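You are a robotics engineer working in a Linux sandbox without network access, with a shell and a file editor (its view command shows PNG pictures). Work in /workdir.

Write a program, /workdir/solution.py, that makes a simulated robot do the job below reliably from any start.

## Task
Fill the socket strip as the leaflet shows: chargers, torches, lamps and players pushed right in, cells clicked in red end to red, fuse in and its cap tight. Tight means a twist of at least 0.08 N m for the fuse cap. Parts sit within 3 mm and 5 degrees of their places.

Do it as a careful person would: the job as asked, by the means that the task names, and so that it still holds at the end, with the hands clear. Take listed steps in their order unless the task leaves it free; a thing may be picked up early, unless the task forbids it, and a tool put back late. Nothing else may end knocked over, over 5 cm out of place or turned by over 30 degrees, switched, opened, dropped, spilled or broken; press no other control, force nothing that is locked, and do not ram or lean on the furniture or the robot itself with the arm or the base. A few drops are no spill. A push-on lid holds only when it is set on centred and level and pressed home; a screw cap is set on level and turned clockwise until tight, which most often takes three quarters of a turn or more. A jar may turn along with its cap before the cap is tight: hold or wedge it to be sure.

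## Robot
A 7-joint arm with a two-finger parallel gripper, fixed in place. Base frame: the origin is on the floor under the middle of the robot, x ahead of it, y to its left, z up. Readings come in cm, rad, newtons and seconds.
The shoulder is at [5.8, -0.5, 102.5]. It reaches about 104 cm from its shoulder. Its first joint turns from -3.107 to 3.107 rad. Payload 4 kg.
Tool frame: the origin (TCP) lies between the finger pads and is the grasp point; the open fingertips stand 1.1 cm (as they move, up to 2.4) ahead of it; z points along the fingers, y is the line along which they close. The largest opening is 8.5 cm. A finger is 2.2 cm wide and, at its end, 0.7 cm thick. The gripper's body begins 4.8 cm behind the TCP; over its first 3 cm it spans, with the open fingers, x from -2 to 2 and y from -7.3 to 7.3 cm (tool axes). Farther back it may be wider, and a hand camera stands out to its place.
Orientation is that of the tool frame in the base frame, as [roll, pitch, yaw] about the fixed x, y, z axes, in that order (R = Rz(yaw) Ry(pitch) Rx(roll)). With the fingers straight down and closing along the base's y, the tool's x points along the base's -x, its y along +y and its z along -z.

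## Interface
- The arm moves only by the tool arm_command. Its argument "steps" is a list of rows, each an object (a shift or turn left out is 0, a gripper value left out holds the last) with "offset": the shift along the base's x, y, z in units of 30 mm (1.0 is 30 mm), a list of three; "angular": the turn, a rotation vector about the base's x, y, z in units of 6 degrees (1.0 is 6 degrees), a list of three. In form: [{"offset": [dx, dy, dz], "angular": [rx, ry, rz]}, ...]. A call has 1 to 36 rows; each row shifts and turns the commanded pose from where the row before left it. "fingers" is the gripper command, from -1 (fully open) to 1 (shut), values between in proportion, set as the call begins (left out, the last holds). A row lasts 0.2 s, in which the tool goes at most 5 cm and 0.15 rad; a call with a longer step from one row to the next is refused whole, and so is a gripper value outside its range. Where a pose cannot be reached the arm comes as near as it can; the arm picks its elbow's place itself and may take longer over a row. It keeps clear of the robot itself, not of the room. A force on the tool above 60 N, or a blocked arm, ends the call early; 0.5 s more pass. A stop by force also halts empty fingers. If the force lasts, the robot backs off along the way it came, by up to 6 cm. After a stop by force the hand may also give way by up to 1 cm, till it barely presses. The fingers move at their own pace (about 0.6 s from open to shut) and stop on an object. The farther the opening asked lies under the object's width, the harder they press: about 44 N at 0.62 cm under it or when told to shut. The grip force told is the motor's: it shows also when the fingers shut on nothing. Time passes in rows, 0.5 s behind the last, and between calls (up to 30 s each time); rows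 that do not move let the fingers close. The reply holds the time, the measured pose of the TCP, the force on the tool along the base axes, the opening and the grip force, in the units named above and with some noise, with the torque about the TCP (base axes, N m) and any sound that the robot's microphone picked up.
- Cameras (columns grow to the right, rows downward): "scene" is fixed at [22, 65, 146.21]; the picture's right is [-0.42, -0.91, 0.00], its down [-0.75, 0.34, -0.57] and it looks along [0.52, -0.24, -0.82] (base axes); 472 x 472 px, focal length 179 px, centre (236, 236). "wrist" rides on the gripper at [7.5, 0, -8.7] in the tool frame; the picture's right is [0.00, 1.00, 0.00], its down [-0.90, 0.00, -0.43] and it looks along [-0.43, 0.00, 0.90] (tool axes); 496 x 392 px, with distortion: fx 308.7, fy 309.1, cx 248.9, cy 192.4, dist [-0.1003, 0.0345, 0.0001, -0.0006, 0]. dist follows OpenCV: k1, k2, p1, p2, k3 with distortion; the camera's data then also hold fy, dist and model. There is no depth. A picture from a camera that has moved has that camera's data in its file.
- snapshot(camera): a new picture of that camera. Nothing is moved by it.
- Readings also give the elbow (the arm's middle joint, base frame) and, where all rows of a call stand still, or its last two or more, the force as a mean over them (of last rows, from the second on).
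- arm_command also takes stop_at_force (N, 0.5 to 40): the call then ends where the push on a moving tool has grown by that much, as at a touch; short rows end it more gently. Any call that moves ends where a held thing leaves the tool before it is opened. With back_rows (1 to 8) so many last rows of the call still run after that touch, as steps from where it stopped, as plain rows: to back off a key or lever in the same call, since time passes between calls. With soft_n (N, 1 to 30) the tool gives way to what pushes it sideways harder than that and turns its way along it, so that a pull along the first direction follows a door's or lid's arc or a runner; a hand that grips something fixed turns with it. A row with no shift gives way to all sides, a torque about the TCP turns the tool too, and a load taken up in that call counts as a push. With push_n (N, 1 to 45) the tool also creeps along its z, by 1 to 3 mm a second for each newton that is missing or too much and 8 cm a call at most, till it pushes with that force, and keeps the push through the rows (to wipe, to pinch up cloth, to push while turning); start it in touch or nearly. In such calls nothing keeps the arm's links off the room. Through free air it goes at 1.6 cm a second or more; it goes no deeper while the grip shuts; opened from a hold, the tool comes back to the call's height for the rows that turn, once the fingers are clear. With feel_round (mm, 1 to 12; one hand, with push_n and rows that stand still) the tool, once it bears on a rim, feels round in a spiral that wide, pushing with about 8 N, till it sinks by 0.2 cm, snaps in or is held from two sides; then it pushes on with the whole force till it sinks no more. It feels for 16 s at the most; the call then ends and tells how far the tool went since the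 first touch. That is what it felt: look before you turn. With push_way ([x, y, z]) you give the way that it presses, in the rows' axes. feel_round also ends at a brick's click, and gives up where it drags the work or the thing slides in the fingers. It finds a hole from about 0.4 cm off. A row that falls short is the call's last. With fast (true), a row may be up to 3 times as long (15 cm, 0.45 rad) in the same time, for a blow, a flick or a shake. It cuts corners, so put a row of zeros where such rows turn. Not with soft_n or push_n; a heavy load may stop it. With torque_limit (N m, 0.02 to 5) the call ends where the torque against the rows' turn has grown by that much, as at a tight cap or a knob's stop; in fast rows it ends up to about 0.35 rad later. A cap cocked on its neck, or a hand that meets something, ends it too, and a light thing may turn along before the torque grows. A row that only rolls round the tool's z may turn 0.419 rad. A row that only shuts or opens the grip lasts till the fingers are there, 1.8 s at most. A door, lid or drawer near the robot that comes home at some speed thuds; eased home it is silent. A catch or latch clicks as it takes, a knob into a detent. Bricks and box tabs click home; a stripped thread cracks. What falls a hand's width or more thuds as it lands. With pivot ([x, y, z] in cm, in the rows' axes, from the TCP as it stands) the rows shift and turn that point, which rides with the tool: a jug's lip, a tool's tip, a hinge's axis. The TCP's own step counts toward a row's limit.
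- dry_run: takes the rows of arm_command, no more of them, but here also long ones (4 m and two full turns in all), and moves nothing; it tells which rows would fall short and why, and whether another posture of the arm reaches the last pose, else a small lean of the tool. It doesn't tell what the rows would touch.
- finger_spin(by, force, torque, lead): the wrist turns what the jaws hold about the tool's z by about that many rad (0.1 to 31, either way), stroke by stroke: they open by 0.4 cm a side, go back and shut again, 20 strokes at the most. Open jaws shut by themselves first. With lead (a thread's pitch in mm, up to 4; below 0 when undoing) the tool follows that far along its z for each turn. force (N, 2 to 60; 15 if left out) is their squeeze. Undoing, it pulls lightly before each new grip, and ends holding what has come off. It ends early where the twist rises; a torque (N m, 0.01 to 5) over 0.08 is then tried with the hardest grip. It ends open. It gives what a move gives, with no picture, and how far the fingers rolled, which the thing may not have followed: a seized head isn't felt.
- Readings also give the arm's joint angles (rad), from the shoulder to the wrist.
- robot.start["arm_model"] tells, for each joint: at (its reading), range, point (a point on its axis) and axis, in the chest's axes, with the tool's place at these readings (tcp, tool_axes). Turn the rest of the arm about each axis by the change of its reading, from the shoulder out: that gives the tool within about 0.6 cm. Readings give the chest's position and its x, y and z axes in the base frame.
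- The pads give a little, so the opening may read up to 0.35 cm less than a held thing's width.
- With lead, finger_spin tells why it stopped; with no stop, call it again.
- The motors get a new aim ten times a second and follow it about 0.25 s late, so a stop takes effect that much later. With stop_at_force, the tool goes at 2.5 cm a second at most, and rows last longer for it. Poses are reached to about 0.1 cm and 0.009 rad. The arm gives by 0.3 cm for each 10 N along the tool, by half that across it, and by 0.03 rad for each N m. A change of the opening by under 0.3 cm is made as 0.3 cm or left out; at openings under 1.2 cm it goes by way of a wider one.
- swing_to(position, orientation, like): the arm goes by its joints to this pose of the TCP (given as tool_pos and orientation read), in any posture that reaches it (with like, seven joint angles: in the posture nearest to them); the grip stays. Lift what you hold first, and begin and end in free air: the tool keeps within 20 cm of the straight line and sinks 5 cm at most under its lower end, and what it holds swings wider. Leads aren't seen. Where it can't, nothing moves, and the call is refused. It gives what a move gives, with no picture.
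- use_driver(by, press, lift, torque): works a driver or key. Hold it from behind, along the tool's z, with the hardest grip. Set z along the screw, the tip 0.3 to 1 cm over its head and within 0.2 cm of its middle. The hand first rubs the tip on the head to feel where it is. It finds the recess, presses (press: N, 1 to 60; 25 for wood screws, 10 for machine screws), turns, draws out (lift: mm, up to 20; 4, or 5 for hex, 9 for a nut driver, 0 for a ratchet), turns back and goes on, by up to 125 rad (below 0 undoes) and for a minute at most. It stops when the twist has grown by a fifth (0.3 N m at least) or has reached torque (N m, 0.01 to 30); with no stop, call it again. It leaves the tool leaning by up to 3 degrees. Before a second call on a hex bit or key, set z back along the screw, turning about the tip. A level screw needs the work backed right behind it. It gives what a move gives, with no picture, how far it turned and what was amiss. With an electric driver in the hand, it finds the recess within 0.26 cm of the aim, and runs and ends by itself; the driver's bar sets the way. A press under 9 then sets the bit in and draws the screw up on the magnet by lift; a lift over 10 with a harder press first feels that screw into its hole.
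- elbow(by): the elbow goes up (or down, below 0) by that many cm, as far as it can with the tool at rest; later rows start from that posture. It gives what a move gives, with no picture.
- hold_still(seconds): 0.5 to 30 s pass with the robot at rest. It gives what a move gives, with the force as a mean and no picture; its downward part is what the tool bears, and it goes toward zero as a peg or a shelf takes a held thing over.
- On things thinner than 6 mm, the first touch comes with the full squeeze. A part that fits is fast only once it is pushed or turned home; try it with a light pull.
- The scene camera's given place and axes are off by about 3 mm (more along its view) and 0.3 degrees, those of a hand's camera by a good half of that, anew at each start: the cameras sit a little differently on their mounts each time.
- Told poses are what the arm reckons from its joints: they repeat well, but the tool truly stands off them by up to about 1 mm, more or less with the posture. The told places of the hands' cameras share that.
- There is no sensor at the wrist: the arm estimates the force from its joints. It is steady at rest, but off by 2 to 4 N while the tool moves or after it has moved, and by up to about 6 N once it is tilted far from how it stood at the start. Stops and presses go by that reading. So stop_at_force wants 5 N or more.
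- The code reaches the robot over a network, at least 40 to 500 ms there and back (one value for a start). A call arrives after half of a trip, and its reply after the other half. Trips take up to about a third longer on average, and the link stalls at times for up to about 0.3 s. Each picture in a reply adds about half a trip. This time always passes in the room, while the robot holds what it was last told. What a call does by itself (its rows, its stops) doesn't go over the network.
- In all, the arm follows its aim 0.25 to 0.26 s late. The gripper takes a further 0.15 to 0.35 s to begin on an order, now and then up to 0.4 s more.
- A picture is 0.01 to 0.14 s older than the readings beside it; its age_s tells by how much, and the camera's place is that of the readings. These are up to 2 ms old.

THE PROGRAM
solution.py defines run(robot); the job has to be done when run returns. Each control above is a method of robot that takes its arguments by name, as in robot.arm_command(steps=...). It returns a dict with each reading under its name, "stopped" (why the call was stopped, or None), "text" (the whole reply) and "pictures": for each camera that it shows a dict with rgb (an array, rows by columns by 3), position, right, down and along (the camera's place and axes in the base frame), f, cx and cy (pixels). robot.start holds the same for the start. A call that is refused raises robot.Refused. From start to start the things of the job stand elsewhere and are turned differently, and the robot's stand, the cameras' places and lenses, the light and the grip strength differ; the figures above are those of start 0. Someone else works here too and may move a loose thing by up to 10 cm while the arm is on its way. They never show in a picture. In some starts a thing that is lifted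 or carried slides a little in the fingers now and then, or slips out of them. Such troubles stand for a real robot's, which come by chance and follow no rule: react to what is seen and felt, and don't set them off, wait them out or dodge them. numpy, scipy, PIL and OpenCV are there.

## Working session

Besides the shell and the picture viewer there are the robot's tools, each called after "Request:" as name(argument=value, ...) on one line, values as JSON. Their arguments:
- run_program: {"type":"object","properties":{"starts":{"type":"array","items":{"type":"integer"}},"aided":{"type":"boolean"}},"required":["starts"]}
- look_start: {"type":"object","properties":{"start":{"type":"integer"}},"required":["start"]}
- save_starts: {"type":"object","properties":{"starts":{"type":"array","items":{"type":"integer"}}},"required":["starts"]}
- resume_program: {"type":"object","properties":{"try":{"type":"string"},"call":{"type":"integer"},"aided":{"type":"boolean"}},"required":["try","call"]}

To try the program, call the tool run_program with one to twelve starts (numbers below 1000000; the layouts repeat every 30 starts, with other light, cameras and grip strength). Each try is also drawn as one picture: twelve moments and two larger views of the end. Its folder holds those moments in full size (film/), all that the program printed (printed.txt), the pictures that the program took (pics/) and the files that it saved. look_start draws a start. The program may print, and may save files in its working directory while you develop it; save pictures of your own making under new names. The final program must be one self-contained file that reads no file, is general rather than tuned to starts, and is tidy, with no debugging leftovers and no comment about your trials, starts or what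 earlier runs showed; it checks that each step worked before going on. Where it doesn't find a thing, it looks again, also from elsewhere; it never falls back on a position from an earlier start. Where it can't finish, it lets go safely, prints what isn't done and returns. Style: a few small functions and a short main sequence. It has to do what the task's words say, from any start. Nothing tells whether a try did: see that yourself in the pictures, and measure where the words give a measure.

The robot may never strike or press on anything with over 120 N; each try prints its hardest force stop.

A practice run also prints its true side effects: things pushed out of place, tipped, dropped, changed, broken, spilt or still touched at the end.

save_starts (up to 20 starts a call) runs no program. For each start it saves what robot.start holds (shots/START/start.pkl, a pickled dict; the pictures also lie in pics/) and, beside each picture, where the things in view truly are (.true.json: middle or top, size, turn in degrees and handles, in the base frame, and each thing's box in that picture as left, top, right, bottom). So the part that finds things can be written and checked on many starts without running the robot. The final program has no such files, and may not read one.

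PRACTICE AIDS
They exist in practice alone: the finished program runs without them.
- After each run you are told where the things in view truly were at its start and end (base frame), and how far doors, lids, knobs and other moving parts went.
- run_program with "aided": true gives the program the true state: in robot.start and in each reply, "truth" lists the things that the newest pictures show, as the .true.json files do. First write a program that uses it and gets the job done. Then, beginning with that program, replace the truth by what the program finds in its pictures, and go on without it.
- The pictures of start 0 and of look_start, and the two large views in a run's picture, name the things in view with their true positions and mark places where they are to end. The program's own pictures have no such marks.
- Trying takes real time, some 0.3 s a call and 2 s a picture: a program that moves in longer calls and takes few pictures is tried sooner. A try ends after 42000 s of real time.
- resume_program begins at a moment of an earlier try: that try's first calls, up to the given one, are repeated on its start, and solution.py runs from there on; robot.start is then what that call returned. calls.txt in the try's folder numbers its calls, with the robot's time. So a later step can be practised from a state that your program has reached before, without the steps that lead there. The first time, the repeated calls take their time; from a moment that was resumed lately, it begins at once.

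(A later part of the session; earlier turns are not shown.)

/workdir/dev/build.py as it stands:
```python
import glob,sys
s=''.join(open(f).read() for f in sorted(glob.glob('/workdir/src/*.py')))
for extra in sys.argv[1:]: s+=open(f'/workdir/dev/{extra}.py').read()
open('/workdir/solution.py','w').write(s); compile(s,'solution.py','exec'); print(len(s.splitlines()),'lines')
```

Request:
run_program(starts=[149,150,151,152,153,154,155,156,157,158,159,160])

```text
start 149: the program ran to its end; ended at 1282 s after 768 calls; force stops 0; side effects: none; picture: runs/045_start149/film.png
truly, at the start (base frame, cm): fuse middle [59.4, 21.9, 75.1], turned -45.0 degrees; black usb charger middle [48.2, 45.1, 76.7], turned -45.0 degrees; red usb torch middle [29.7, 43.9, 73.8], turned 159.0 degrees; green usb lamp middle [21.9, 59.4, 77.7], turned -45.0 degrees; teal cell charger middle [65.1, 28.1, 76.9], turned 144.0 degrees; rechargeable cell middle [50.4, 34.1, 74.9], turned -45.0 degrees; rechargeable cell middle [47.5, 30.6, 74.9], turned 135.0 degrees; white usb charger middle [30.1, 62.7, 76.7], turned -94.0 degrees; blue usb player middle [36.0, 45.3, 76.9], turned -45.0 degrees; yellow usb torch middle [21.1, 54.0, 73.8], turned -56.0 degrees; purple cell charger middle [40.8, 52.6, 76.9], turned -45.0 degrees; rechargeable cell middle [56.3, 28.0, 74.9], turned 135.0 degrees; rechargeable cell middle [53.3, 25.0, 74.9], turned -45.0 degrees; grey usb charger middle [55.6, 37.8, 76.7], turned -45.0 degrees; pink usb player middle [39.6, 41.7, 76.9], turned -45.0 degrees; orange usb lamp middle [29.0, 52.3, 77.7], turned -45.0 degrees
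truly, at the end (base frame, cm): black usb charger middle [45.4, 61.3, 77.7], turned -45.0 degrees; red usb torch middle [44.4, 62.3, 83.2], turned -45.0 degrees; green usb lamp middle [46.4, 60.3, 83.8], turned -45.0 degrees; teal cell charger middle [51.2, 55.6, 77.9], turned -45.0 degrees; rechargeable cell middle [63.9, 45.1, 80.5], turned -45.0 degrees; rechargeable cell middle [61.8, 43.0, 80.5], turned -45.0 degrees; white usb charger middle [57.0, 49.7, 77.7], turned -45.0 degrees; blue usb player middle [56.0, 50.8, 83.0], turned -45.0 degrees; yellow usb torch middle [58.1, 48.8, 83.2], turned -44.0 degrees; purple cell charger middle [62.8, 44.0, 77.9], turned -45.0 degrees; rechargeable cell middle [52.2, 56.7, 80.5], turned -45.0 degrees; rechargeable cell middle [50.1, 54.6, 80.5], turned -45.0 degrees; grey usb charger middle [68.6, 38.1, 77.7], turned -45.0 degrees; pink usb player middle [67.7, 39.2, 83.0], turned -45.0 degrees; orange usb lamp middle [69.7, 37.2, 83.8], turned -45.0 degrees; fuse cap middle [39.1, 67.7, 78.1], turned -98.0 degrees
All parts are in.

start 150: the program ran to its end; ended at 1312 s after 777 calls; force stops 0; side effects: none; picture: runs/045_start150/film.png
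truly, at the start (base frame, cm): fuse middle [55.9, 25.5, 75.1], turned -45.0 degrees; black usb charger middle [44.7, 48.7, 76.7], turned -45.0 degrees; red usb torch middle [29.0, 52.3, 77.1], turned -45.0 degrees; green usb lamp middle [18.4, 62.9, 77.7], turned -45.0 degrees; teal cell charger middle [64.0, 33.7, 76.7], turned -16.0 degrees; rechargeable cell middle [46.9, 37.7, 74.9], turned -45.0 degrees; rechargeable cell middle [43.6, 34.5, 74.9], turned 135.0 degrees; white usb charger middle [30.0, 63.4, 76.7], turned -45.0 degrees; blue usb player middle [32.5, 48.8, 76.9], turned -45.0 degrees; yellow usb torch middle [24.0, 62.2, 73.8], turned -44.0 degrees; purple cell charger middle [37.2, 56.1, 76.9], turned -45.0 degrees; rechargeable cell middle [52.7, 31.6, 74.9], turned 135.0 degrees; rechargeable cell middle [49.8, 28.6, 74.9], turned -45.0 degrees; grey usb charger middle [52.0, 41.3, 76.7], turned -45.0 degrees; pink usb player middle [36.0, 45.3, 76.9], turned -45.0 degrees; orange usb lamp middle [25.4, 55.9, 77.7], turned -45.0 degrees
truly, at the end (base frame, cm): black usb charger middle [41.9, 64.9, 77.7], turned -45.0 degrees; red usb torch middle [40.9, 65.9, 83.2], turned -44.0 degrees; green usb lamp middle [42.9, 63.9, 83.8], turned -45.0 degrees; teal cell charger middle [47.6, 59.1, 77.9], turned -45.0 degrees; rechargeable cell middle [60.3, 48.6, 80.5], turned -45.0 degrees; rechargeable cell middle [46.6, 58.1, 80.5], turned -45.0 degrees; white usb charger middle [53.5, 53.3, 77.7], turned -45.0 degrees; blue usb player middle [52.6, 54.3, 83.0], turned -45.0 degrees; yellow usb torch middle [54.5, 52.3, 83.2], turned -44.0 degrees; purple cell charger middle [59.2, 47.5, 77.9], turned -45.0 degrees; rechargeable cell middle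 [48.7, 60.2, 80.5], turned -45.0 degrees; rechargeable cell middle [58.2, 46.5, 80.5], turned -45.0 degrees; grey usb charger middle [65.1, 41.7, 77.7], turned -45.0 degrees; pink usb player middle [64.2, 42.7, 83.0], turned -45.0 degrees; orange usb lamp middle [66.1, 40.7, 83.8], turned -45.0 degrees; fuse cap middle [35.5, 71.2, 78.1], turned -54.0 degrees
All parts are in.

start 151: the program ran to its end; ended at 1423 s after 816 calls; force stops 0; side effects: none; picture: runs/045_start151/film.png
truly, at the start (base frame, cm): black usb charger middle [51.7, 34.5, 76.7], turned -45.0 degrees; red usb torch middle [36.0, 38.2, 77.1], turned -45.0 degrees; green usb lamp middle [25.4, 48.8, 77.7], turned -45.0 degrees; teal cell charger middle [66.4, 19.9, 76.9], turned -45.0 degrees; rechargeable cell middle [53.9, 23.5, 74.9], turned -45.0 degrees; rechargeable cell middle [50.7, 20.3, 74.9], turned 135.0 degrees; white usb charger middle [37.0, 49.2, 76.7], turned -45.0 degrees; blue usb player middle [39.6, 34.7, 76.9], turned -45.0 degrees; yellow usb torch middle [23.7, 44.7, 73.8], turned 117.0 degrees; purple cell charger middle [44.3, 41.9, 76.9], turned -45.0 degrees; rechargeable cell middle [59.8, 17.4, 74.9], turned 135.0 degrees; rechargeable cell middle [56.8, 14.4, 74.9], turned -45.0 degrees; grey usb charger middle [59.1, 27.2, 76.7], turned -45.0 degrees; pink usb player middle [43.1, 31.1, 76.9], turned -45.0 degrees; orange usb lamp middle [32.5, 41.7, 77.7], turned -45.0 degrees; fuse cap middle [66.6, 0.3, 74.1], turned 45.0 degrees
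truly, at the end (base frame, cm): black usb charger middle [49.0, 50.7, 77.7], turned -45.0 degrees; red usb torch middle [48.0, 51.7, 83.2], turned -44.0 degrees; green usb lamp middle [50.0, 49.7, 83.8], turned -45.0 degrees; teal cell charger middle [54.7, 45.0, 77.9], turned -45.0 degrees; rechargeable cell middle [55.8, 46.1, 80.5], turned -45.0 degrees; rechargeable cell middle [53.7, 43.9, 80.5], turned -45.0 degrees; white usb charger middle [60.6, 39.1, 77.7], turned -45.0 degrees; blue usb player middle [59.6, 40.1, 83.0], turned -45.0 degrees; yellow usb torch middle [61.6, 38.2, 83.2], turned -45.0 degrees; purple cell charger middle [66.3, 33.4, 77.9], turned -45.0 degrees; rechargeable cell middle [67.4, 34.5, 80.5], turned -44.0 degrees; rechargeable cell middle [65.3, 32.4, 80.5], turned -45.0 degrees; grey usb charger middle [72.2, 27.5, 77.7], turned -45.0 degrees; pink usb player middle [71.2, 28.5, 83.0], turned -45.0 degrees; orange usb lamp middle [73.2, 26.6, 83.8], turned -45.0 degrees; fuse cap middle [42.6, 57.1, 78.1], turned 138.0 degrees
All parts are in.

start 152: the program ran to its end; ended at 1525 s after 786 calls; force stops 0; side effects: none; picture: runs/045_start152/film.png
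truly, at the start (base frame, cm): fuse middle [18.4, -55.9, 75.1], turned -135.0 degrees; black usb charger middle [41.6, -44.7, 76.7], turned -135.0 degrees; red usb torch middle [43.7, -24.8, 73.8], turned -118.0 degrees; green usb lamp middle [55.9, -18.4, 77.7], turned -135.0 degrees; teal cell charger middle [27.0, -59.3, 76.9], turned -135.0 degrees; rechargeable cell middle [30.6, -46.9, 74.9], turned -135.0 degrees; rechargeable cell middle [27.4, -43.6, 74.9], turned 45.0 degrees; white usb charger middle [63.0, -27.4, 75.4], turned 110.0 degrees; blue usb player middle [41.7, -32.5, 76.9], turned -135.0 degrees; yellow usb torch middle [54.4, -25.3, 73.8], turned -126.0 degrees; purple cell charger middle [49.0, -37.3, 76.9], turned -135.0 degrees; rechargeable cell middle [24.5, -52.7, 74.9], turned 45.0 degrees; rechargeable cell middle [21.5, -49.8, 74.9], turned -135.0 degrees; grey usb charger middle [34.2, -52.0, 76.7], turned -135.0 degrees; pink usb player middle [38.2, -36.1, 76.9], turned -135.0 degrees; orange usb lamp middle [48.8, -25.4, 77.7], turned -135.0 degrees
truly, at the end (base frame, cm): black usb charger middle [57.8, -41.9, 77.7], turned -135.0 degrees; red usb torch middle [58.9, -40.9, 83.2], turned -135.0 degrees; green usb lamp middle [56.8, -42.9, 83.8], turned -135.0 degrees; teal cell charger middle [52.1, -47.7, 77.9], turned -135.0 degrees; rechargeable cell middle [41.5, -60.3, 80.5], turned -135.0 degrees; rechargeable cell middle [51.0, -46.6, 80.5], turned -135.0 degrees; white usb charger middle [46.2, -53.5, 77.7], turned -135.0 degrees; blue usb player middle [47.2, -52.5, 83.0], turned -135.0 degrees; yellow usb torch middle [45.2, -54.5, 83.2], turned -135.0 degrees; purple cell charger middle [40.5, -59.3, 77.9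], turned -135.0 degrees; rechargeable cell middle [53.1, -48.7, 80.5], turned -135.0 degrees; rechargeable cell middle [39.4, -58.2, 80.6], turned -135.0 degrees; grey usb charger middle [34.6, -65.1, 77.7], turned -135.0 degrees; pink usb player middle [35.6, -64.1, 83.0], turned -135.0 degrees; orange usb lamp middle [33.6, -66.1, 83.8], turned -135.0 degrees; fuse cap middle [64.1, -35.6, 78.1], turned 4.0 degrees
All parts are in.

start 153: the program ran to its end; ended at 1700 s after 979 calls; force stops 0; side effects: none; picture: runs/045_start153/film.png
truly, at the start (base frame, cm): fuse middle [59.4, 14.8, 75.1], turned -45.0 degrees; black usb charger middle [48.2, 38.0, 76.7], turned -45.0 degrees; red usb torch middle [32.5, 41.7, 77.1], turned -45.0 degrees; green usb lamp middle [21.9, 52.3, 77.7], turned -45.0 degrees; teal cell charger middle [62.9, 23.4, 76.9], turned -45.0 degrees; rechargeable cell middle [50.4, 27.1, 74.9], turned -45.0 degrees; rechargeable cell middle [47.2, 23.9, 74.9], turned 135.0 degrees; white usb charger middle [32.6, 61.4, 75.6], turned -165.0 degrees; blue usb player middle [36.1, 38.2, 76.9], turned -45.0 degrees; yellow usb torch middle [26.5, 39.4, 73.8], turned 130.0 degrees; purple cell charger middle [40.8, 45.5, 76.9], turned -45.0 degrees; rechargeable cell middle [56.3, 21.0, 74.9], turned 135.0 degrees; rechargeable cell middle [53.3, 17.9, 74.9], turned -45.0 degrees; grey usb charger middle [55.6, 30.7, 76.7], turned -45.0 degrees; pink usb player middle [39.6, 34.6, 76.9], turned -45.0 degrees; orange usb lamp middle [29.0, 45.3, 77.7], turned -45.0 degrees
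truly, at the end (base frame, cm): black usb charger middle [45.5, 54.2, 77.7], turned -45.0 degrees; red usb torch middle [44.5, 55.2, 83.2], turned -45.0 degrees; green usb lamp middle [46.5, 53.3, 83.8], turned -45.0 degrees; teal cell charger middle [51.2, 48.5, 77.9], turned -45.0 degrees; rechargeable cell middle [52.3, 49.6, 80.5], turned -45.0 degrees; rechargeable cell middle [61.8, 35.9, 80.6], turned -45.0 degrees; white usb charger middle [57.1, 42.6, 77.7], turned -45.0 degrees; blue usb player middle [56.1, 43.6, 83.0], turned -45.0 degrees; yellow usb torch middle [58.1, 41.7, 83.2], turned -45.0 degrees; purple cell charger middle [62.8, 36.9, 77.9], turned -45.0 degrees; rechargeable cell middle [63.9, 38.0, 80.6], turned -45.0 degrees; rechargeable cell middle [50.2, 47.5, 80.5], turned -45.0 degrees; grey usb charger middle [68.7, 31.0, 77.7], turned -45.0 degrees; pink usb player middle [67.7, 32.0, 83.0], turned -45.0 degrees; orange usb lamp middle [69.7, 30.1, 83.8], turned -45.0 degrees; fuse cap middle [39.1, 60.6, 78.1], turned -72.0 degrees
All parts are in.

start 154: the program ran to its end; ended at 1527 s after 810 calls; force stops 0; side effects: none; picture: runs/045_start154/film.png
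truly, at the start (base frame, cm): black usb charger middle [57.7, -6.5, 76.7], turned 4.0 degrees; red usb torch middle [40.9, 3.1, 73.6], turned -154.0 degrees; green usb lamp middle [47.5, 16.5, 77.7], turned -90.0 degrees; teal cell charger middle [56.0, -32.9, 76.9], turned -90.0 degrees; rechargeable cell middle [49.8, -21.5, 74.9], turned -90.0 degrees; rechargeable cell middle [45.3, -22.4, 74.9], turned 92.0 degrees; white usb charger middle [59.2, 19.2, 75.4], turned 166.0 degrees; blue usb player middle [47.5, -3.5, 76.9], turned -90.0 degrees; yellow usb torch middle [51.1, 12.0, 73.8], turned -84.0 degrees; purple cell charger middle [57.8, 1.6, 76.9], turned 25.0 degrees; rechargeable cell middle [49.6, -30.0, 74.9], turned 90.0 degrees; rechargeable cell middle [45.4, -30.0, 74.9], turned -90.0 degrees; grey usb charger middle [56.0, -22.6, 76.7], turned -90.0 degrees; pink usb player middle [47.5, -8.5, 76.9], turned -90.0 degrees; orange usb lamp middle [47.5, 6.5, 77.7], turned -90.0 degrees; fuse cap middle [52.5, -43.9, 74.5], turned 174.0 degrees
truly, at the end (base frame, cm): black usb charger middle [65.5, 1.2, 77.7], turned -90.0 degrees; red usb torch middle [65.5, 2.6, 83.2], turned -90.0 degrees; green usb lamp middle [65.5, -0.2, 83.8], turned 90.0 degrees; teal cell charger middle [65.5, -6.9, 77.9], turned -90.0 degrees; rechargeable cell middle [67.0, -23.3, 80.5], turned -90.0 degrees; rechargeable cell middle [64.0, -23.3, 80.5], turned -90.0 degrees; white usb charger middle [65.5, -15.2, 77.7], turned -90.0 degrees; blue usb player middle [65.5, -13.8, 83.0], turned -90.0 degrees; yellow usb torch middle [65.5, -16.6, 83.2], turned -90.0 degrees; purple cell charger middle [65.5, -23.3, 77.9], turned -90.0 degrees; rechargeable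 cell middle [67.0, -6.9, 80.5], turned -90.0 degrees; rechargeable cell middle [64.0, -6.9, 80.5], turned -90.0 degrees; grey usb charger middle [65.5, -31.6, 77.7], turned -90.0 degrees; pink usb player middle [65.5, -30.2, 83.0], turned -90.0 degrees; orange usb lamp middle [65.5, -33.0, 83.8], turned 90.0 degrees; fuse cap middle [65.5, 10.2, 78.1], turned -121.0 degrees
All parts are in.

start 155: the program ran to its end; ended at 1566 s after 810 calls; force stops 0; side effects: none; picture: runs/045_start155/film.png
truly, at the start (base frame, cm): black usb charger middle [48.2, 31.0, 76.7], turned -45.0 degrees; red usb torch middle [29.5, 32.4, 73.8], turned -42.0 degrees; green usb lamp middle [21.9, 45.3, 77.7], turned -45.0 degrees; teal cell charger middle [65.5, 16.6, 76.9], turned 45.0 degrees; rechargeable cell middle [50.4, 20.0, 74.9], turned -45.0 degrees; rechargeable cell middle [47.2, 16.8, 74.9], turned 135.0 degrees; white usb charger middle [24.6, 50.8, 75.6], turned -163.0 degrees; blue usb player middle [36.1, 31.1, 76.9], turned -45.0 degrees; yellow usb torch middle [20.2, 40.2, 74.5], turned -135.0 degrees; purple cell charger middle [40.8, 38.4, 76.9], turned -45.0 degrees; rechargeable cell middle [56.3, 13.9, 74.9], turned 135.0 degrees; rechargeable cell middle [53.3, 10.9, 74.9], turned -45.0 degrees; grey usb charger middle [55.6, 23.6, 76.7], turned -45.0 degrees; pink usb player middle [39.6, 27.6, 76.9], turned -45.0 degrees; orange usb lamp middle [29.0, 38.2, 77.7], turned -45.0 degrees; fuse cap middle [60.9, -2.1, 74.1], turned -150.0 degrees
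truly, at the end (base frame, cm): black usb charger middle [45.4, 47.2, 77.7], turned -45.0 degrees; red usb torch middle [44.5, 48.2, 83.2], turned -44.0 degrees; green usb lamp middle [46.5, 46.1, 83.8], turned -44.0 degrees; teal cell charger middle [51.2, 41.5, 77.9], turned -45.0 degrees; rechargeable cell middle [63.9, 30.9, 80.5], turned -45.0 degrees; rechargeable cell middle [50.1, 40.4, 80.5], turned -45.0 degrees; white usb charger middle [57.1, 35.6, 77.7], turned -45.0 degrees; blue usb player middle [56.1, 36.6, 83.0], turned -45.0 degrees; yellow usb torch middle [58.1, 34.6, 83.2], turned -45.0 degrees; purple cell charger middle [62.8, 29.9, 77.9], turned -45.0 degrees; rechargeable cell middle [52.2, 42.5, 80.6], turned -45.0 degrees; rechargeable cell middle [61.8, 28.8, 80.5], turned -45.0 degrees; grey usb charger middle [68.7, 24.0, 77.7], turned -45.0 degrees; pink usb player middle [67.7, 25.0, 83.0], turned -45.0 degrees; orange usb lamp middle [69.6, 23.0, 83.8], turned 135.0 degrees; fuse cap middle [39.1, 53.5, 78.1], turned -102.0 degrees
All parts are in.

start 156: the program ran to its end; ended at 1641 s after 843 calls; force stops 0; side effects: none; picture: runs/045_start156/film.png
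truly, at the start (base frame, cm): black usb charger middle [55.3, 38.0, 76.7], turned -45.0 degrees; red usb torch middle [36.1, 38.9, 73.8], turned 133.0 degrees; green usb lamp middle [29.0, 52.3, 77.7], turned -45.0 degrees; teal cell charger middle [84.5, 21.0, 75.6], turned 141.0 degrees; rechargeable cell middle [57.5, 27.1, 74.9], turned -45.0 degrees; rechargeable cell middle [54.2, 23.9, 74.9], turned 135.0 degrees; white usb charger middle [40.6, 52.8, 76.7], turned -45.0 degrees; blue usb player middle [43.1, 38.2, 76.9], turned -45.0 degrees; yellow usb torch middle [30.1, 41.8, 73.6], turned -132.0 degrees; purple cell charger middle [47.9, 45.5, 76.9], turned -45.0 degrees; rechargeable cell middle [63.4, 21.0, 74.9], turned 135.0 degrees; rechargeable cell middle [60.4, 17.9, 74.9], turned -45.0 degrees; grey usb charger middle [62.6, 30.7, 76.7], turned -45.0 degrees; pink usb player middle [46.7, 34.6, 76.9], turned -45.0 degrees; orange usb lamp middle [36.1, 45.3, 77.7], turned -45.0 degrees; fuse cap middle [71.8, 5.4, 74.1], turned -104.0 degrees
truly, at the end (base frame, cm): black usb charger middle [52.5, 54.2, 77.7], turned -45.0 degrees; red usb torch middle [51.5, 55.2, 83.2], turned -46.0 degrees; green usb lamp middle [53.6, 53.3, 83.8], turned -45.0 degrees; teal cell charger middle [58.3, 48.5, 77.9], turned -45.0 degrees; rechargeable cell middle [59.3, 49.6, 80.5], turned -45.0 degrees; rechargeable cell middle [57.2, 47.5, 80.5], turned -45.0 degrees; white usb charger middle [64.1, 42.6, 77.7], turned -45.0 degrees; blue usb player middle [63.0, 43.8, 83.0], turned -45.0 degrees; yellow usb torch middle [65.2, 41.7, 83.2], turned 134.0 degrees; purple cell charger middle [69.9, 36.9, 77.9], turned -45.0 degrees; rechargeable cell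 middle [70.9, 38.0, 80.5], turned -45.0 degrees; rechargeable cell middle [68.8, 35.9, 80.5], turned -45.0 degrees; grey usb charger middle [75.7, 31.0, 77.7], turned -45.0 degrees; pink usb player middle [74.8, 32.1, 83.0], turned -45.0 degrees; orange usb lamp middle [76.7, 30.1, 83.8], turned -45.0 degrees; fuse cap middle [46.2, 60.6, 78.1], turned 20.0 degrees
All parts are in.

start 157: the program ran to its end; ended at 1429 s after 774 calls; force stops 0; side effects: none; picture: runs/045_start157/film.png
truly, at the start (base frame, cm): fuse middle [55.9, 4.3, 75.1], turned -45.0 degrees; black usb charger middle [46.3, 25.3, 76.7], turned 168.0 degrees; red usb torch middle [26.1, 28.4, 73.8], turned 139.0 degrees; green usb lamp middle [18.4, 41.7, 77.7], turned -45.0 degrees; teal cell charger middle [59.3, 12.8, 76.9], turned -45.0 degrees; rechargeable cell middle [46.9, 16.5, 74.9], turned -45.0 degrees; rechargeable cell middle [43.6, 13.3, 74.9], turned 135.0 degrees; white usb charger middle [31.6, 43.3, 76.7], turned 27.0 degrees; blue usb player middle [32.5, 27.6, 76.9], turned -45.0 degrees; yellow usb torch middle [17.1, 33.5, 73.6], turned -113.0 degrees; purple cell charger middle [37.3, 34.9, 76.9], turned -45.0 degrees; rechargeable cell middle [49.8, 7.4, 74.9], turned -45.0 degrees; grey usb charger middle [52.0, 20.1, 76.7], turned -45.0 degrees; pink usb player middle [36.1, 24.1, 76.9], turned -45.0 degrees; orange usb lamp middle [25.4, 34.7, 77.7], turned -45.0 degrees; fuse cap middle [56.0, -4.0, 74.1], turned 122.0 degrees
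truly, at the end (base frame, cm): black usb charger middle [41.9, 43.6, 77.7], turned -45.0 degrees; red usb torch middle [41.0, 44.6, 83.3], turned -44.0 degrees; green usb lamp middle [43.0, 42.6, 83.8], turned -45.0 degrees; teal cell charger middle [47.6, 37.9, 77.9], turned -45.0 degrees; rechargeable cell middle [48.7, 39.0, 80.5], turned -45.0 degrees; rechargeable cell middle [58.2, 25.3, 80.5], turned -45.0 degrees; white usb charger middle [53.5, 32.1, 77.7], turned -45.0 degrees; blue usb player middle [52.5, 33.1, 83.0], turned -45.0 degrees; yellow usb torch middle [54.5, 31.0, 83.2], turned -45.0 degrees; purple cell charger middle [59.2, 26.3, 77.9], turned -45.0 degrees; rechargeable cell middle [60.3, 27.4, 80.5], turned -45.0 degrees; rechargeable cell middle [46.6, 36.9, 80.5], turned -45.0 degrees; grey usb charger middle [65.1, 20.5, 77.7], turned -45.0 degrees; pink usb player middle [64.1, 21.5, 83.0], turned -44.0 degrees; orange usb lamp middle [66.1, 19.5, 83.8], turned 135.0 degrees; fuse cap middle [35.5, 50.0, 78.1], turned -175.0 degrees
All parts are in.

start 158: the program ran to its end; ended at 1414 s after 788 calls; force stops 0; side effects: none; picture: runs/045_start158/film.png
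truly, at the start (base frame, cm): fuse middle [59.4, 7.8, 75.1], turned -45.0 degrees; black usb charger middle [48.2, 31.0, 76.7], turned -45.0 degrees; red usb torch middle [33.6, 38.9, 73.8], turned 126.0 degrees; green usb lamp middle [21.9, 45.3, 77.7], turned -45.0 degrees; teal cell charger middle [62.9, 16.4, 76.9], turned -45.0 degrees; rechargeable cell middle [50.4, 20.0, 74.9], turned -45.0 degrees; rechargeable cell middle [47.2, 16.8, 74.9], turned 135.0 degrees; white usb charger middle [33.5, 45.7, 76.7], turned -45.0 degrees; blue usb player middle [36.1, 31.1, 76.9], turned -45.0 degrees; yellow usb torch middle [25.4, 41.7, 77.1], turned -45.0 degrees; purple cell charger middle [40.8, 38.4, 76.9], turned -45.0 degrees; rechargeable cell middle [56.3, 13.9, 74.9], turned 135.0 degrees; rechargeable cell middle [52.1, 12.0, 74.9], turned -45.0 degrees; grey usb charger middle [55.6, 23.6, 76.7], turned -45.0 degrees; pink usb player middle [39.6, 27.6, 76.9], turned -45.0 degrees; orange usb lamp middle [29.0, 38.2, 77.7], turned -45.0 degrees
truly, at the end (base frame, cm): black usb charger middle [45.4, 47.2, 77.7], turned -45.0 degrees; red usb torch middle [44.5, 48.2, 83.2], turned -45.0 degrees; green usb lamp middle [46.4, 46.2, 83.8], turned -45.0 degrees; teal cell charger middle [51.2, 41.5, 77.9], turned -45.0 degrees; rechargeable cell middle [52.3, 42.5, 80.5], turned -45.0 degrees; rechargeable cell middle [50.1, 40.4, 80.5], turned -45.0 degrees; white usb charger middle [57.1, 35.6, 77.7], turned -45.0 degrees; blue usb player middle [56.1, 36.6, 83.0], turned -45.0 degrees; yellow usb torch middle [58.0, 34.6, 83.2], turned 135.0 degrees; purple cell charger middle [62.8, 29.9, 77.9], turned -45.0 degrees; rechargeable cell middle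 [63.9, 30.9, 80.5], turned -45.0 degrees; rechargeable cell middle [61.8, 28.8, 80.5], turned -45.0 degrees; grey usb charger middle [68.7, 24.0, 77.7], turned -45.0 degrees; pink usb player middle [67.7, 25.0, 83.0], turned -45.0 degrees; orange usb lamp middle [69.6, 23.1, 83.8], turned -45.0 degrees; fuse cap middle [39.1, 53.5, 78.1], turned -90.0 degrees
All parts are in.

start 159: the program ran to its end; ended at 1482 s after 710 calls; force stops 0; side effects: none; picture: runs/045_start159/film.png
truly, at the start (base frame, cm): fuse middle [55.9, 18.4, 75.1], turned -45.0 degrees; black usb charger middle [44.7, 41.6, 76.7], turned -45.0 degrees; red usb torch middle [29.0, 45.3, 77.1], turned -45.0 degrees; green usb lamp middle [18.4, 55.9, 77.7], turned -45.0 degrees; teal cell charger middle [59.3, 27.0, 76.9], turned -45.0 degrees; rechargeable cell middle [46.9, 30.6, 74.9], turned -45.0 degrees; rechargeable cell middle [43.6, 27.4, 74.9], turned 135.0 degrees; white usb charger middle [30.0, 56.3, 76.7], turned -45.0 degrees; blue usb player middle [32.5, 41.7, 76.9], turned -45.0 degrees; yellow usb torch middle [23.4, 56.3, 73.8], turned 125.0 degrees; purple cell charger middle [37.2, 49.0, 76.9], turned -45.0 degrees; rechargeable cell middle [52.7, 24.5, 74.9], turned 135.0 degrees; rechargeable cell middle [49.8, 21.5, 74.9], turned -45.0 degrees; grey usb charger middle [52.0, 34.2, 76.7], turned -45.0 degrees; pink usb player middle [36.0, 38.2, 76.9], turned -45.0 degrees; orange usb lamp middle [25.4, 48.8, 77.7], turned -45.0 degrees
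truly, at the end (base frame, cm): black usb charger middle [41.9, 57.8, 77.7], turned -45.0 degrees; red usb torch middle [40.9, 58.8, 83.2], turned -45.0 degrees; green usb lamp middle [42.9, 56.8, 83.8], turned -45.0 degrees; teal cell charger middle [47.6, 52.1, 77.9], turned -45.0 degrees; rechargeable cell middle [48.7, 53.1, 80.5], turned -45.0 degrees; rechargeable cell middle [58.2, 39.4, 80.5], turned -45.0 degrees; white usb charger middle [53.5, 46.2, 77.7], turned -45.0 degrees; blue usb player middle [52.5, 47.2, 83.0], turned -45.0 degrees; yellow usb torch middle [54.5, 45.2, 83.2], turned -44.0 degrees; purple cell charger middle [59.2, 40.5, 77.9], turned -45.0 degrees; rechargeable cell middle [60.3, 41.5, 80.5], turned -45.0 degrees; rechargeable cell middle [46.6, 51.0, 80.5], turned -45.0 degrees; grey usb charger middle [65.1, 34.6, 77.7], turned -45.0 degrees; pink usb player middle [64.1, 35.6, 83.0], turned -45.0 degrees; orange usb lamp middle [66.1, 33.6, 83.8], turned 135.0 degrees; fuse cap middle [35.5, 64.1, 78.1], turned -64.0 degrees
All parts are in.

start 160: the program ran to its end; ended at 1643 s after 903 calls; force stops 0; side effects: none; picture: runs/045_start160/film.png
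truly, at the start (base frame, cm): fuse middle [62.9, 18.4, 75.1], turned -45.0 degrees; black usb charger middle [50.9, 45.2, 76.7], turned -127.0 degrees; red usb torch middle [29.3, 42.0, 73.6], turned -139.0 degrees; green usb lamp middle [25.4, 55.9, 77.7], turned -45.0 degrees; teal cell charger middle [66.4, 27.0, 76.9], turned -45.0 degrees; rechargeable cell middle [53.9, 30.6, 74.9], turned -45.0 degrees; rechargeable cell middle [51.5, 26.7, 74.9], turned 133.0 degrees; white usb charger middle [37.0, 56.3, 76.7], turned -45.0 degrees; blue usb player middle [39.6, 41.7, 76.9], turned -45.0 degrees; yellow usb torch middle [32.2, 54.8, 73.8], turned 127.0 degrees; purple cell charger middle [44.3, 49.0, 76.9], turned -45.0 degrees; rechargeable cell middle [59.4, 25.1, 74.9], turned 134.0 degrees; rechargeable cell middle [56.8, 21.5, 74.9], turned -45.0 degrees; grey usb charger middle [59.1, 34.2, 76.7], turned -45.0 degrees; pink usb player middle [43.1, 38.2, 76.9], turned -45.0 degrees; orange usb lamp middle [32.5, 48.8, 77.7], turned -45.0 degrees
truly, at the end (base frame, cm): black usb charger middle [49.0, 57.8, 77.7], turned -45.0 degrees; red usb torch middle [48.0, 58.8, 83.2], turned 136.0 degrees; green usb lamp middle [50.0, 56.8, 83.8], turned -45.0 degrees; teal cell charger middle [54.7, 52.1, 77.9], turned -45.0 degrees; rechargeable cell middle [67.4, 41.5, 80.5], turned -45.0 degrees; rechargeable cell middle [65.3, 39.4, 80.5], turned -45.0 degrees; white usb charger middle [60.6, 46.2, 77.7], turned -45.0 degrees; blue usb player middle [59.6, 47.2, 83.0], turned -45.0 degrees; yellow usb torch middle [61.6, 45.3, 83.2], turned 135.0 degrees; purple cell charger middle [66.3, 40.5, 77.9], turned -45.0 degrees; rechargeable cell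 middle [55.8, 53.1, 80.6], turned -45.0 degrees; rechargeable cell middle [53.7, 51.0, 80.5], turned -45.0 degrees; grey usb charger middle [72.2, 34.6, 77.7], turned -45.0 degrees; pink usb player middle [71.2, 35.6, 83.0], turned -45.0 degrees; orange usb lamp middle [73.2, 33.6, 83.8], turned -45.0 degrees; fuse cap middle [42.6, 64.2, 78.1], turned 78.0 degrees
All parts are in.
```

```bash
cd /workdir; for s in $(seq 149 160); do echo "-- $s $(grep 'END cpu' runs/045_start$s/log.txt | cut -c1-150)"; grep -E "PRINT|SHOVE|CLEAR|PRESS HOME [a-z]+ [a-z]+|PRESS HOME cell|leant|SLID" runs/045_start$s/log.txt | grep -v "All parts" | cut -c1-130; done; grep -il "leant" runs/045_*/* 2>/dev/null
```

```text
-- 149 1282 END cpu 112 setbacks {}
1211   PRESS HOME yellow torch False [0.   0.   0.35 0.   0.   0.  ]
-- 150 1312 END cpu 115 setbacks {}
 591   PRESS HOME teal charger False [0. 0. 0. 0. 0. 0.]
1228   PRESS HOME blue player True [ 0.    0.    0.    2.   -4.   -0.07]
1254   PRESS HOME red torch True [ 0.    0.    0.12  0.   -4.    0.  ]
-- 151 1423 END cpu 118 setbacks {'yellow torch': 1}
1177 PRINT yellow torch: it left the fingers
1177 PRINT yellow torch: it slipped out of the fingers
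-- 152 1524 END cpu 113 setbacks {}
-- 153 1700 END cpu 121 setbacks {'yellow torch': 2}
1340 PRINT yellow torch: it did not go down into its place
1378 PRINT yellow torch: it did not go down into its place
1502 PRINT yellow torch: it slipped out of the fingers
-- 154 1527 END cpu 117 setbacks {}
1330   PRESS HOME orange lamp True [0. 0. 0. 0. 4. 0.]
-- 155 1566 END cpu 116 setbacks {}
-- 156 1641 END cpu 123 setbacks {}
1213   PRESS HOME red torch True [ 0.    0.    0.12 -4.    0.    0.  ]
-- 157 1429 END cpu 124 setbacks {'cell 4': 1}
 770 PRINT cell 4: it left the fingers
-- 158 1414 END cpu 131 setbacks {'red torch': 1}
 924 PRINT red torch: the fingers closed to 6.12 cm, not 6.9 cm
1385   PRESS HOME green lamp True [0. 0. 0. 0. 4. 0.]
-- 159 1482 END cpu 106 setbacks {}
-- 160 1643 END cpu 153 setbacks {'cell 1': 1, 'cell 4': 1}
 359   hold 0.48 best 0.67 at 0.6 SLID w 5.22 at [-13.32   9.52   8.04] tilt 0 view 35
 465   hold 0.40 best 0.65 at 0.6 SLID w 5.22 at [3.02 9.49 8.12] tilt 0 view 50
 634 PRINT cell 1: it left the fingers
 634 PRINT cell 1: it slipped out of the fingers
 907 PRINT cell 4: it left the fingers
 907 PRINT cell 4: it slipped out of the fingers
1578   PRESS HOME blue player True [ 0.  0.  0.  0. -4.  0.]
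```

View /workdir/runs/045_start156/film.png

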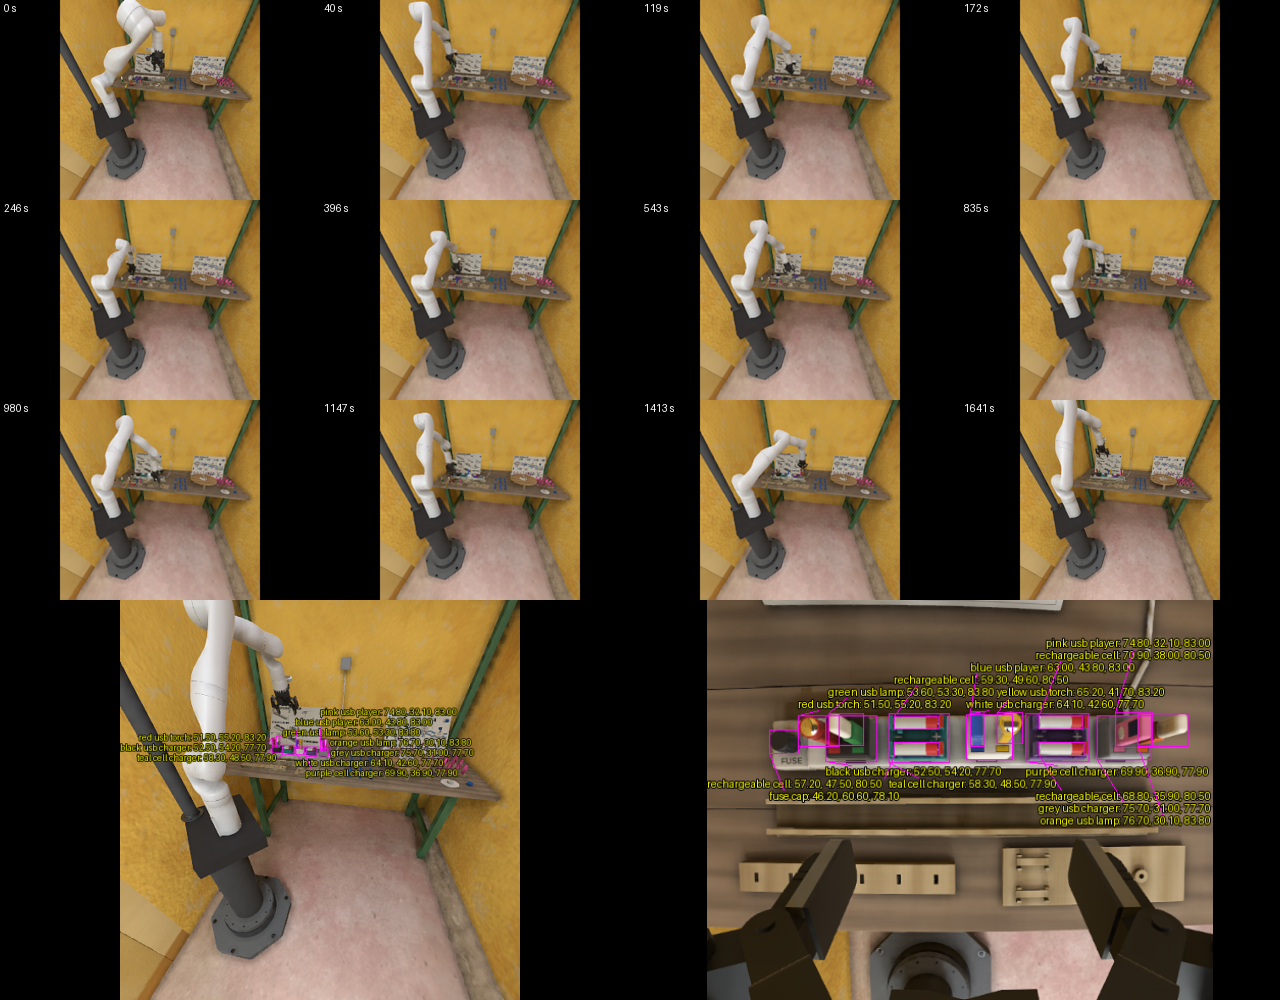

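```bash
cd /workdir && python dev/build.py && cmp solution.py final_rev12.py && echo same && wc -l solution.py && grep -n -i -E "debug|pickle|open\(|truth|start [0-9]|trial" solution.py | head -20
```

```text
1810 lines
same
1810 solution.py
```

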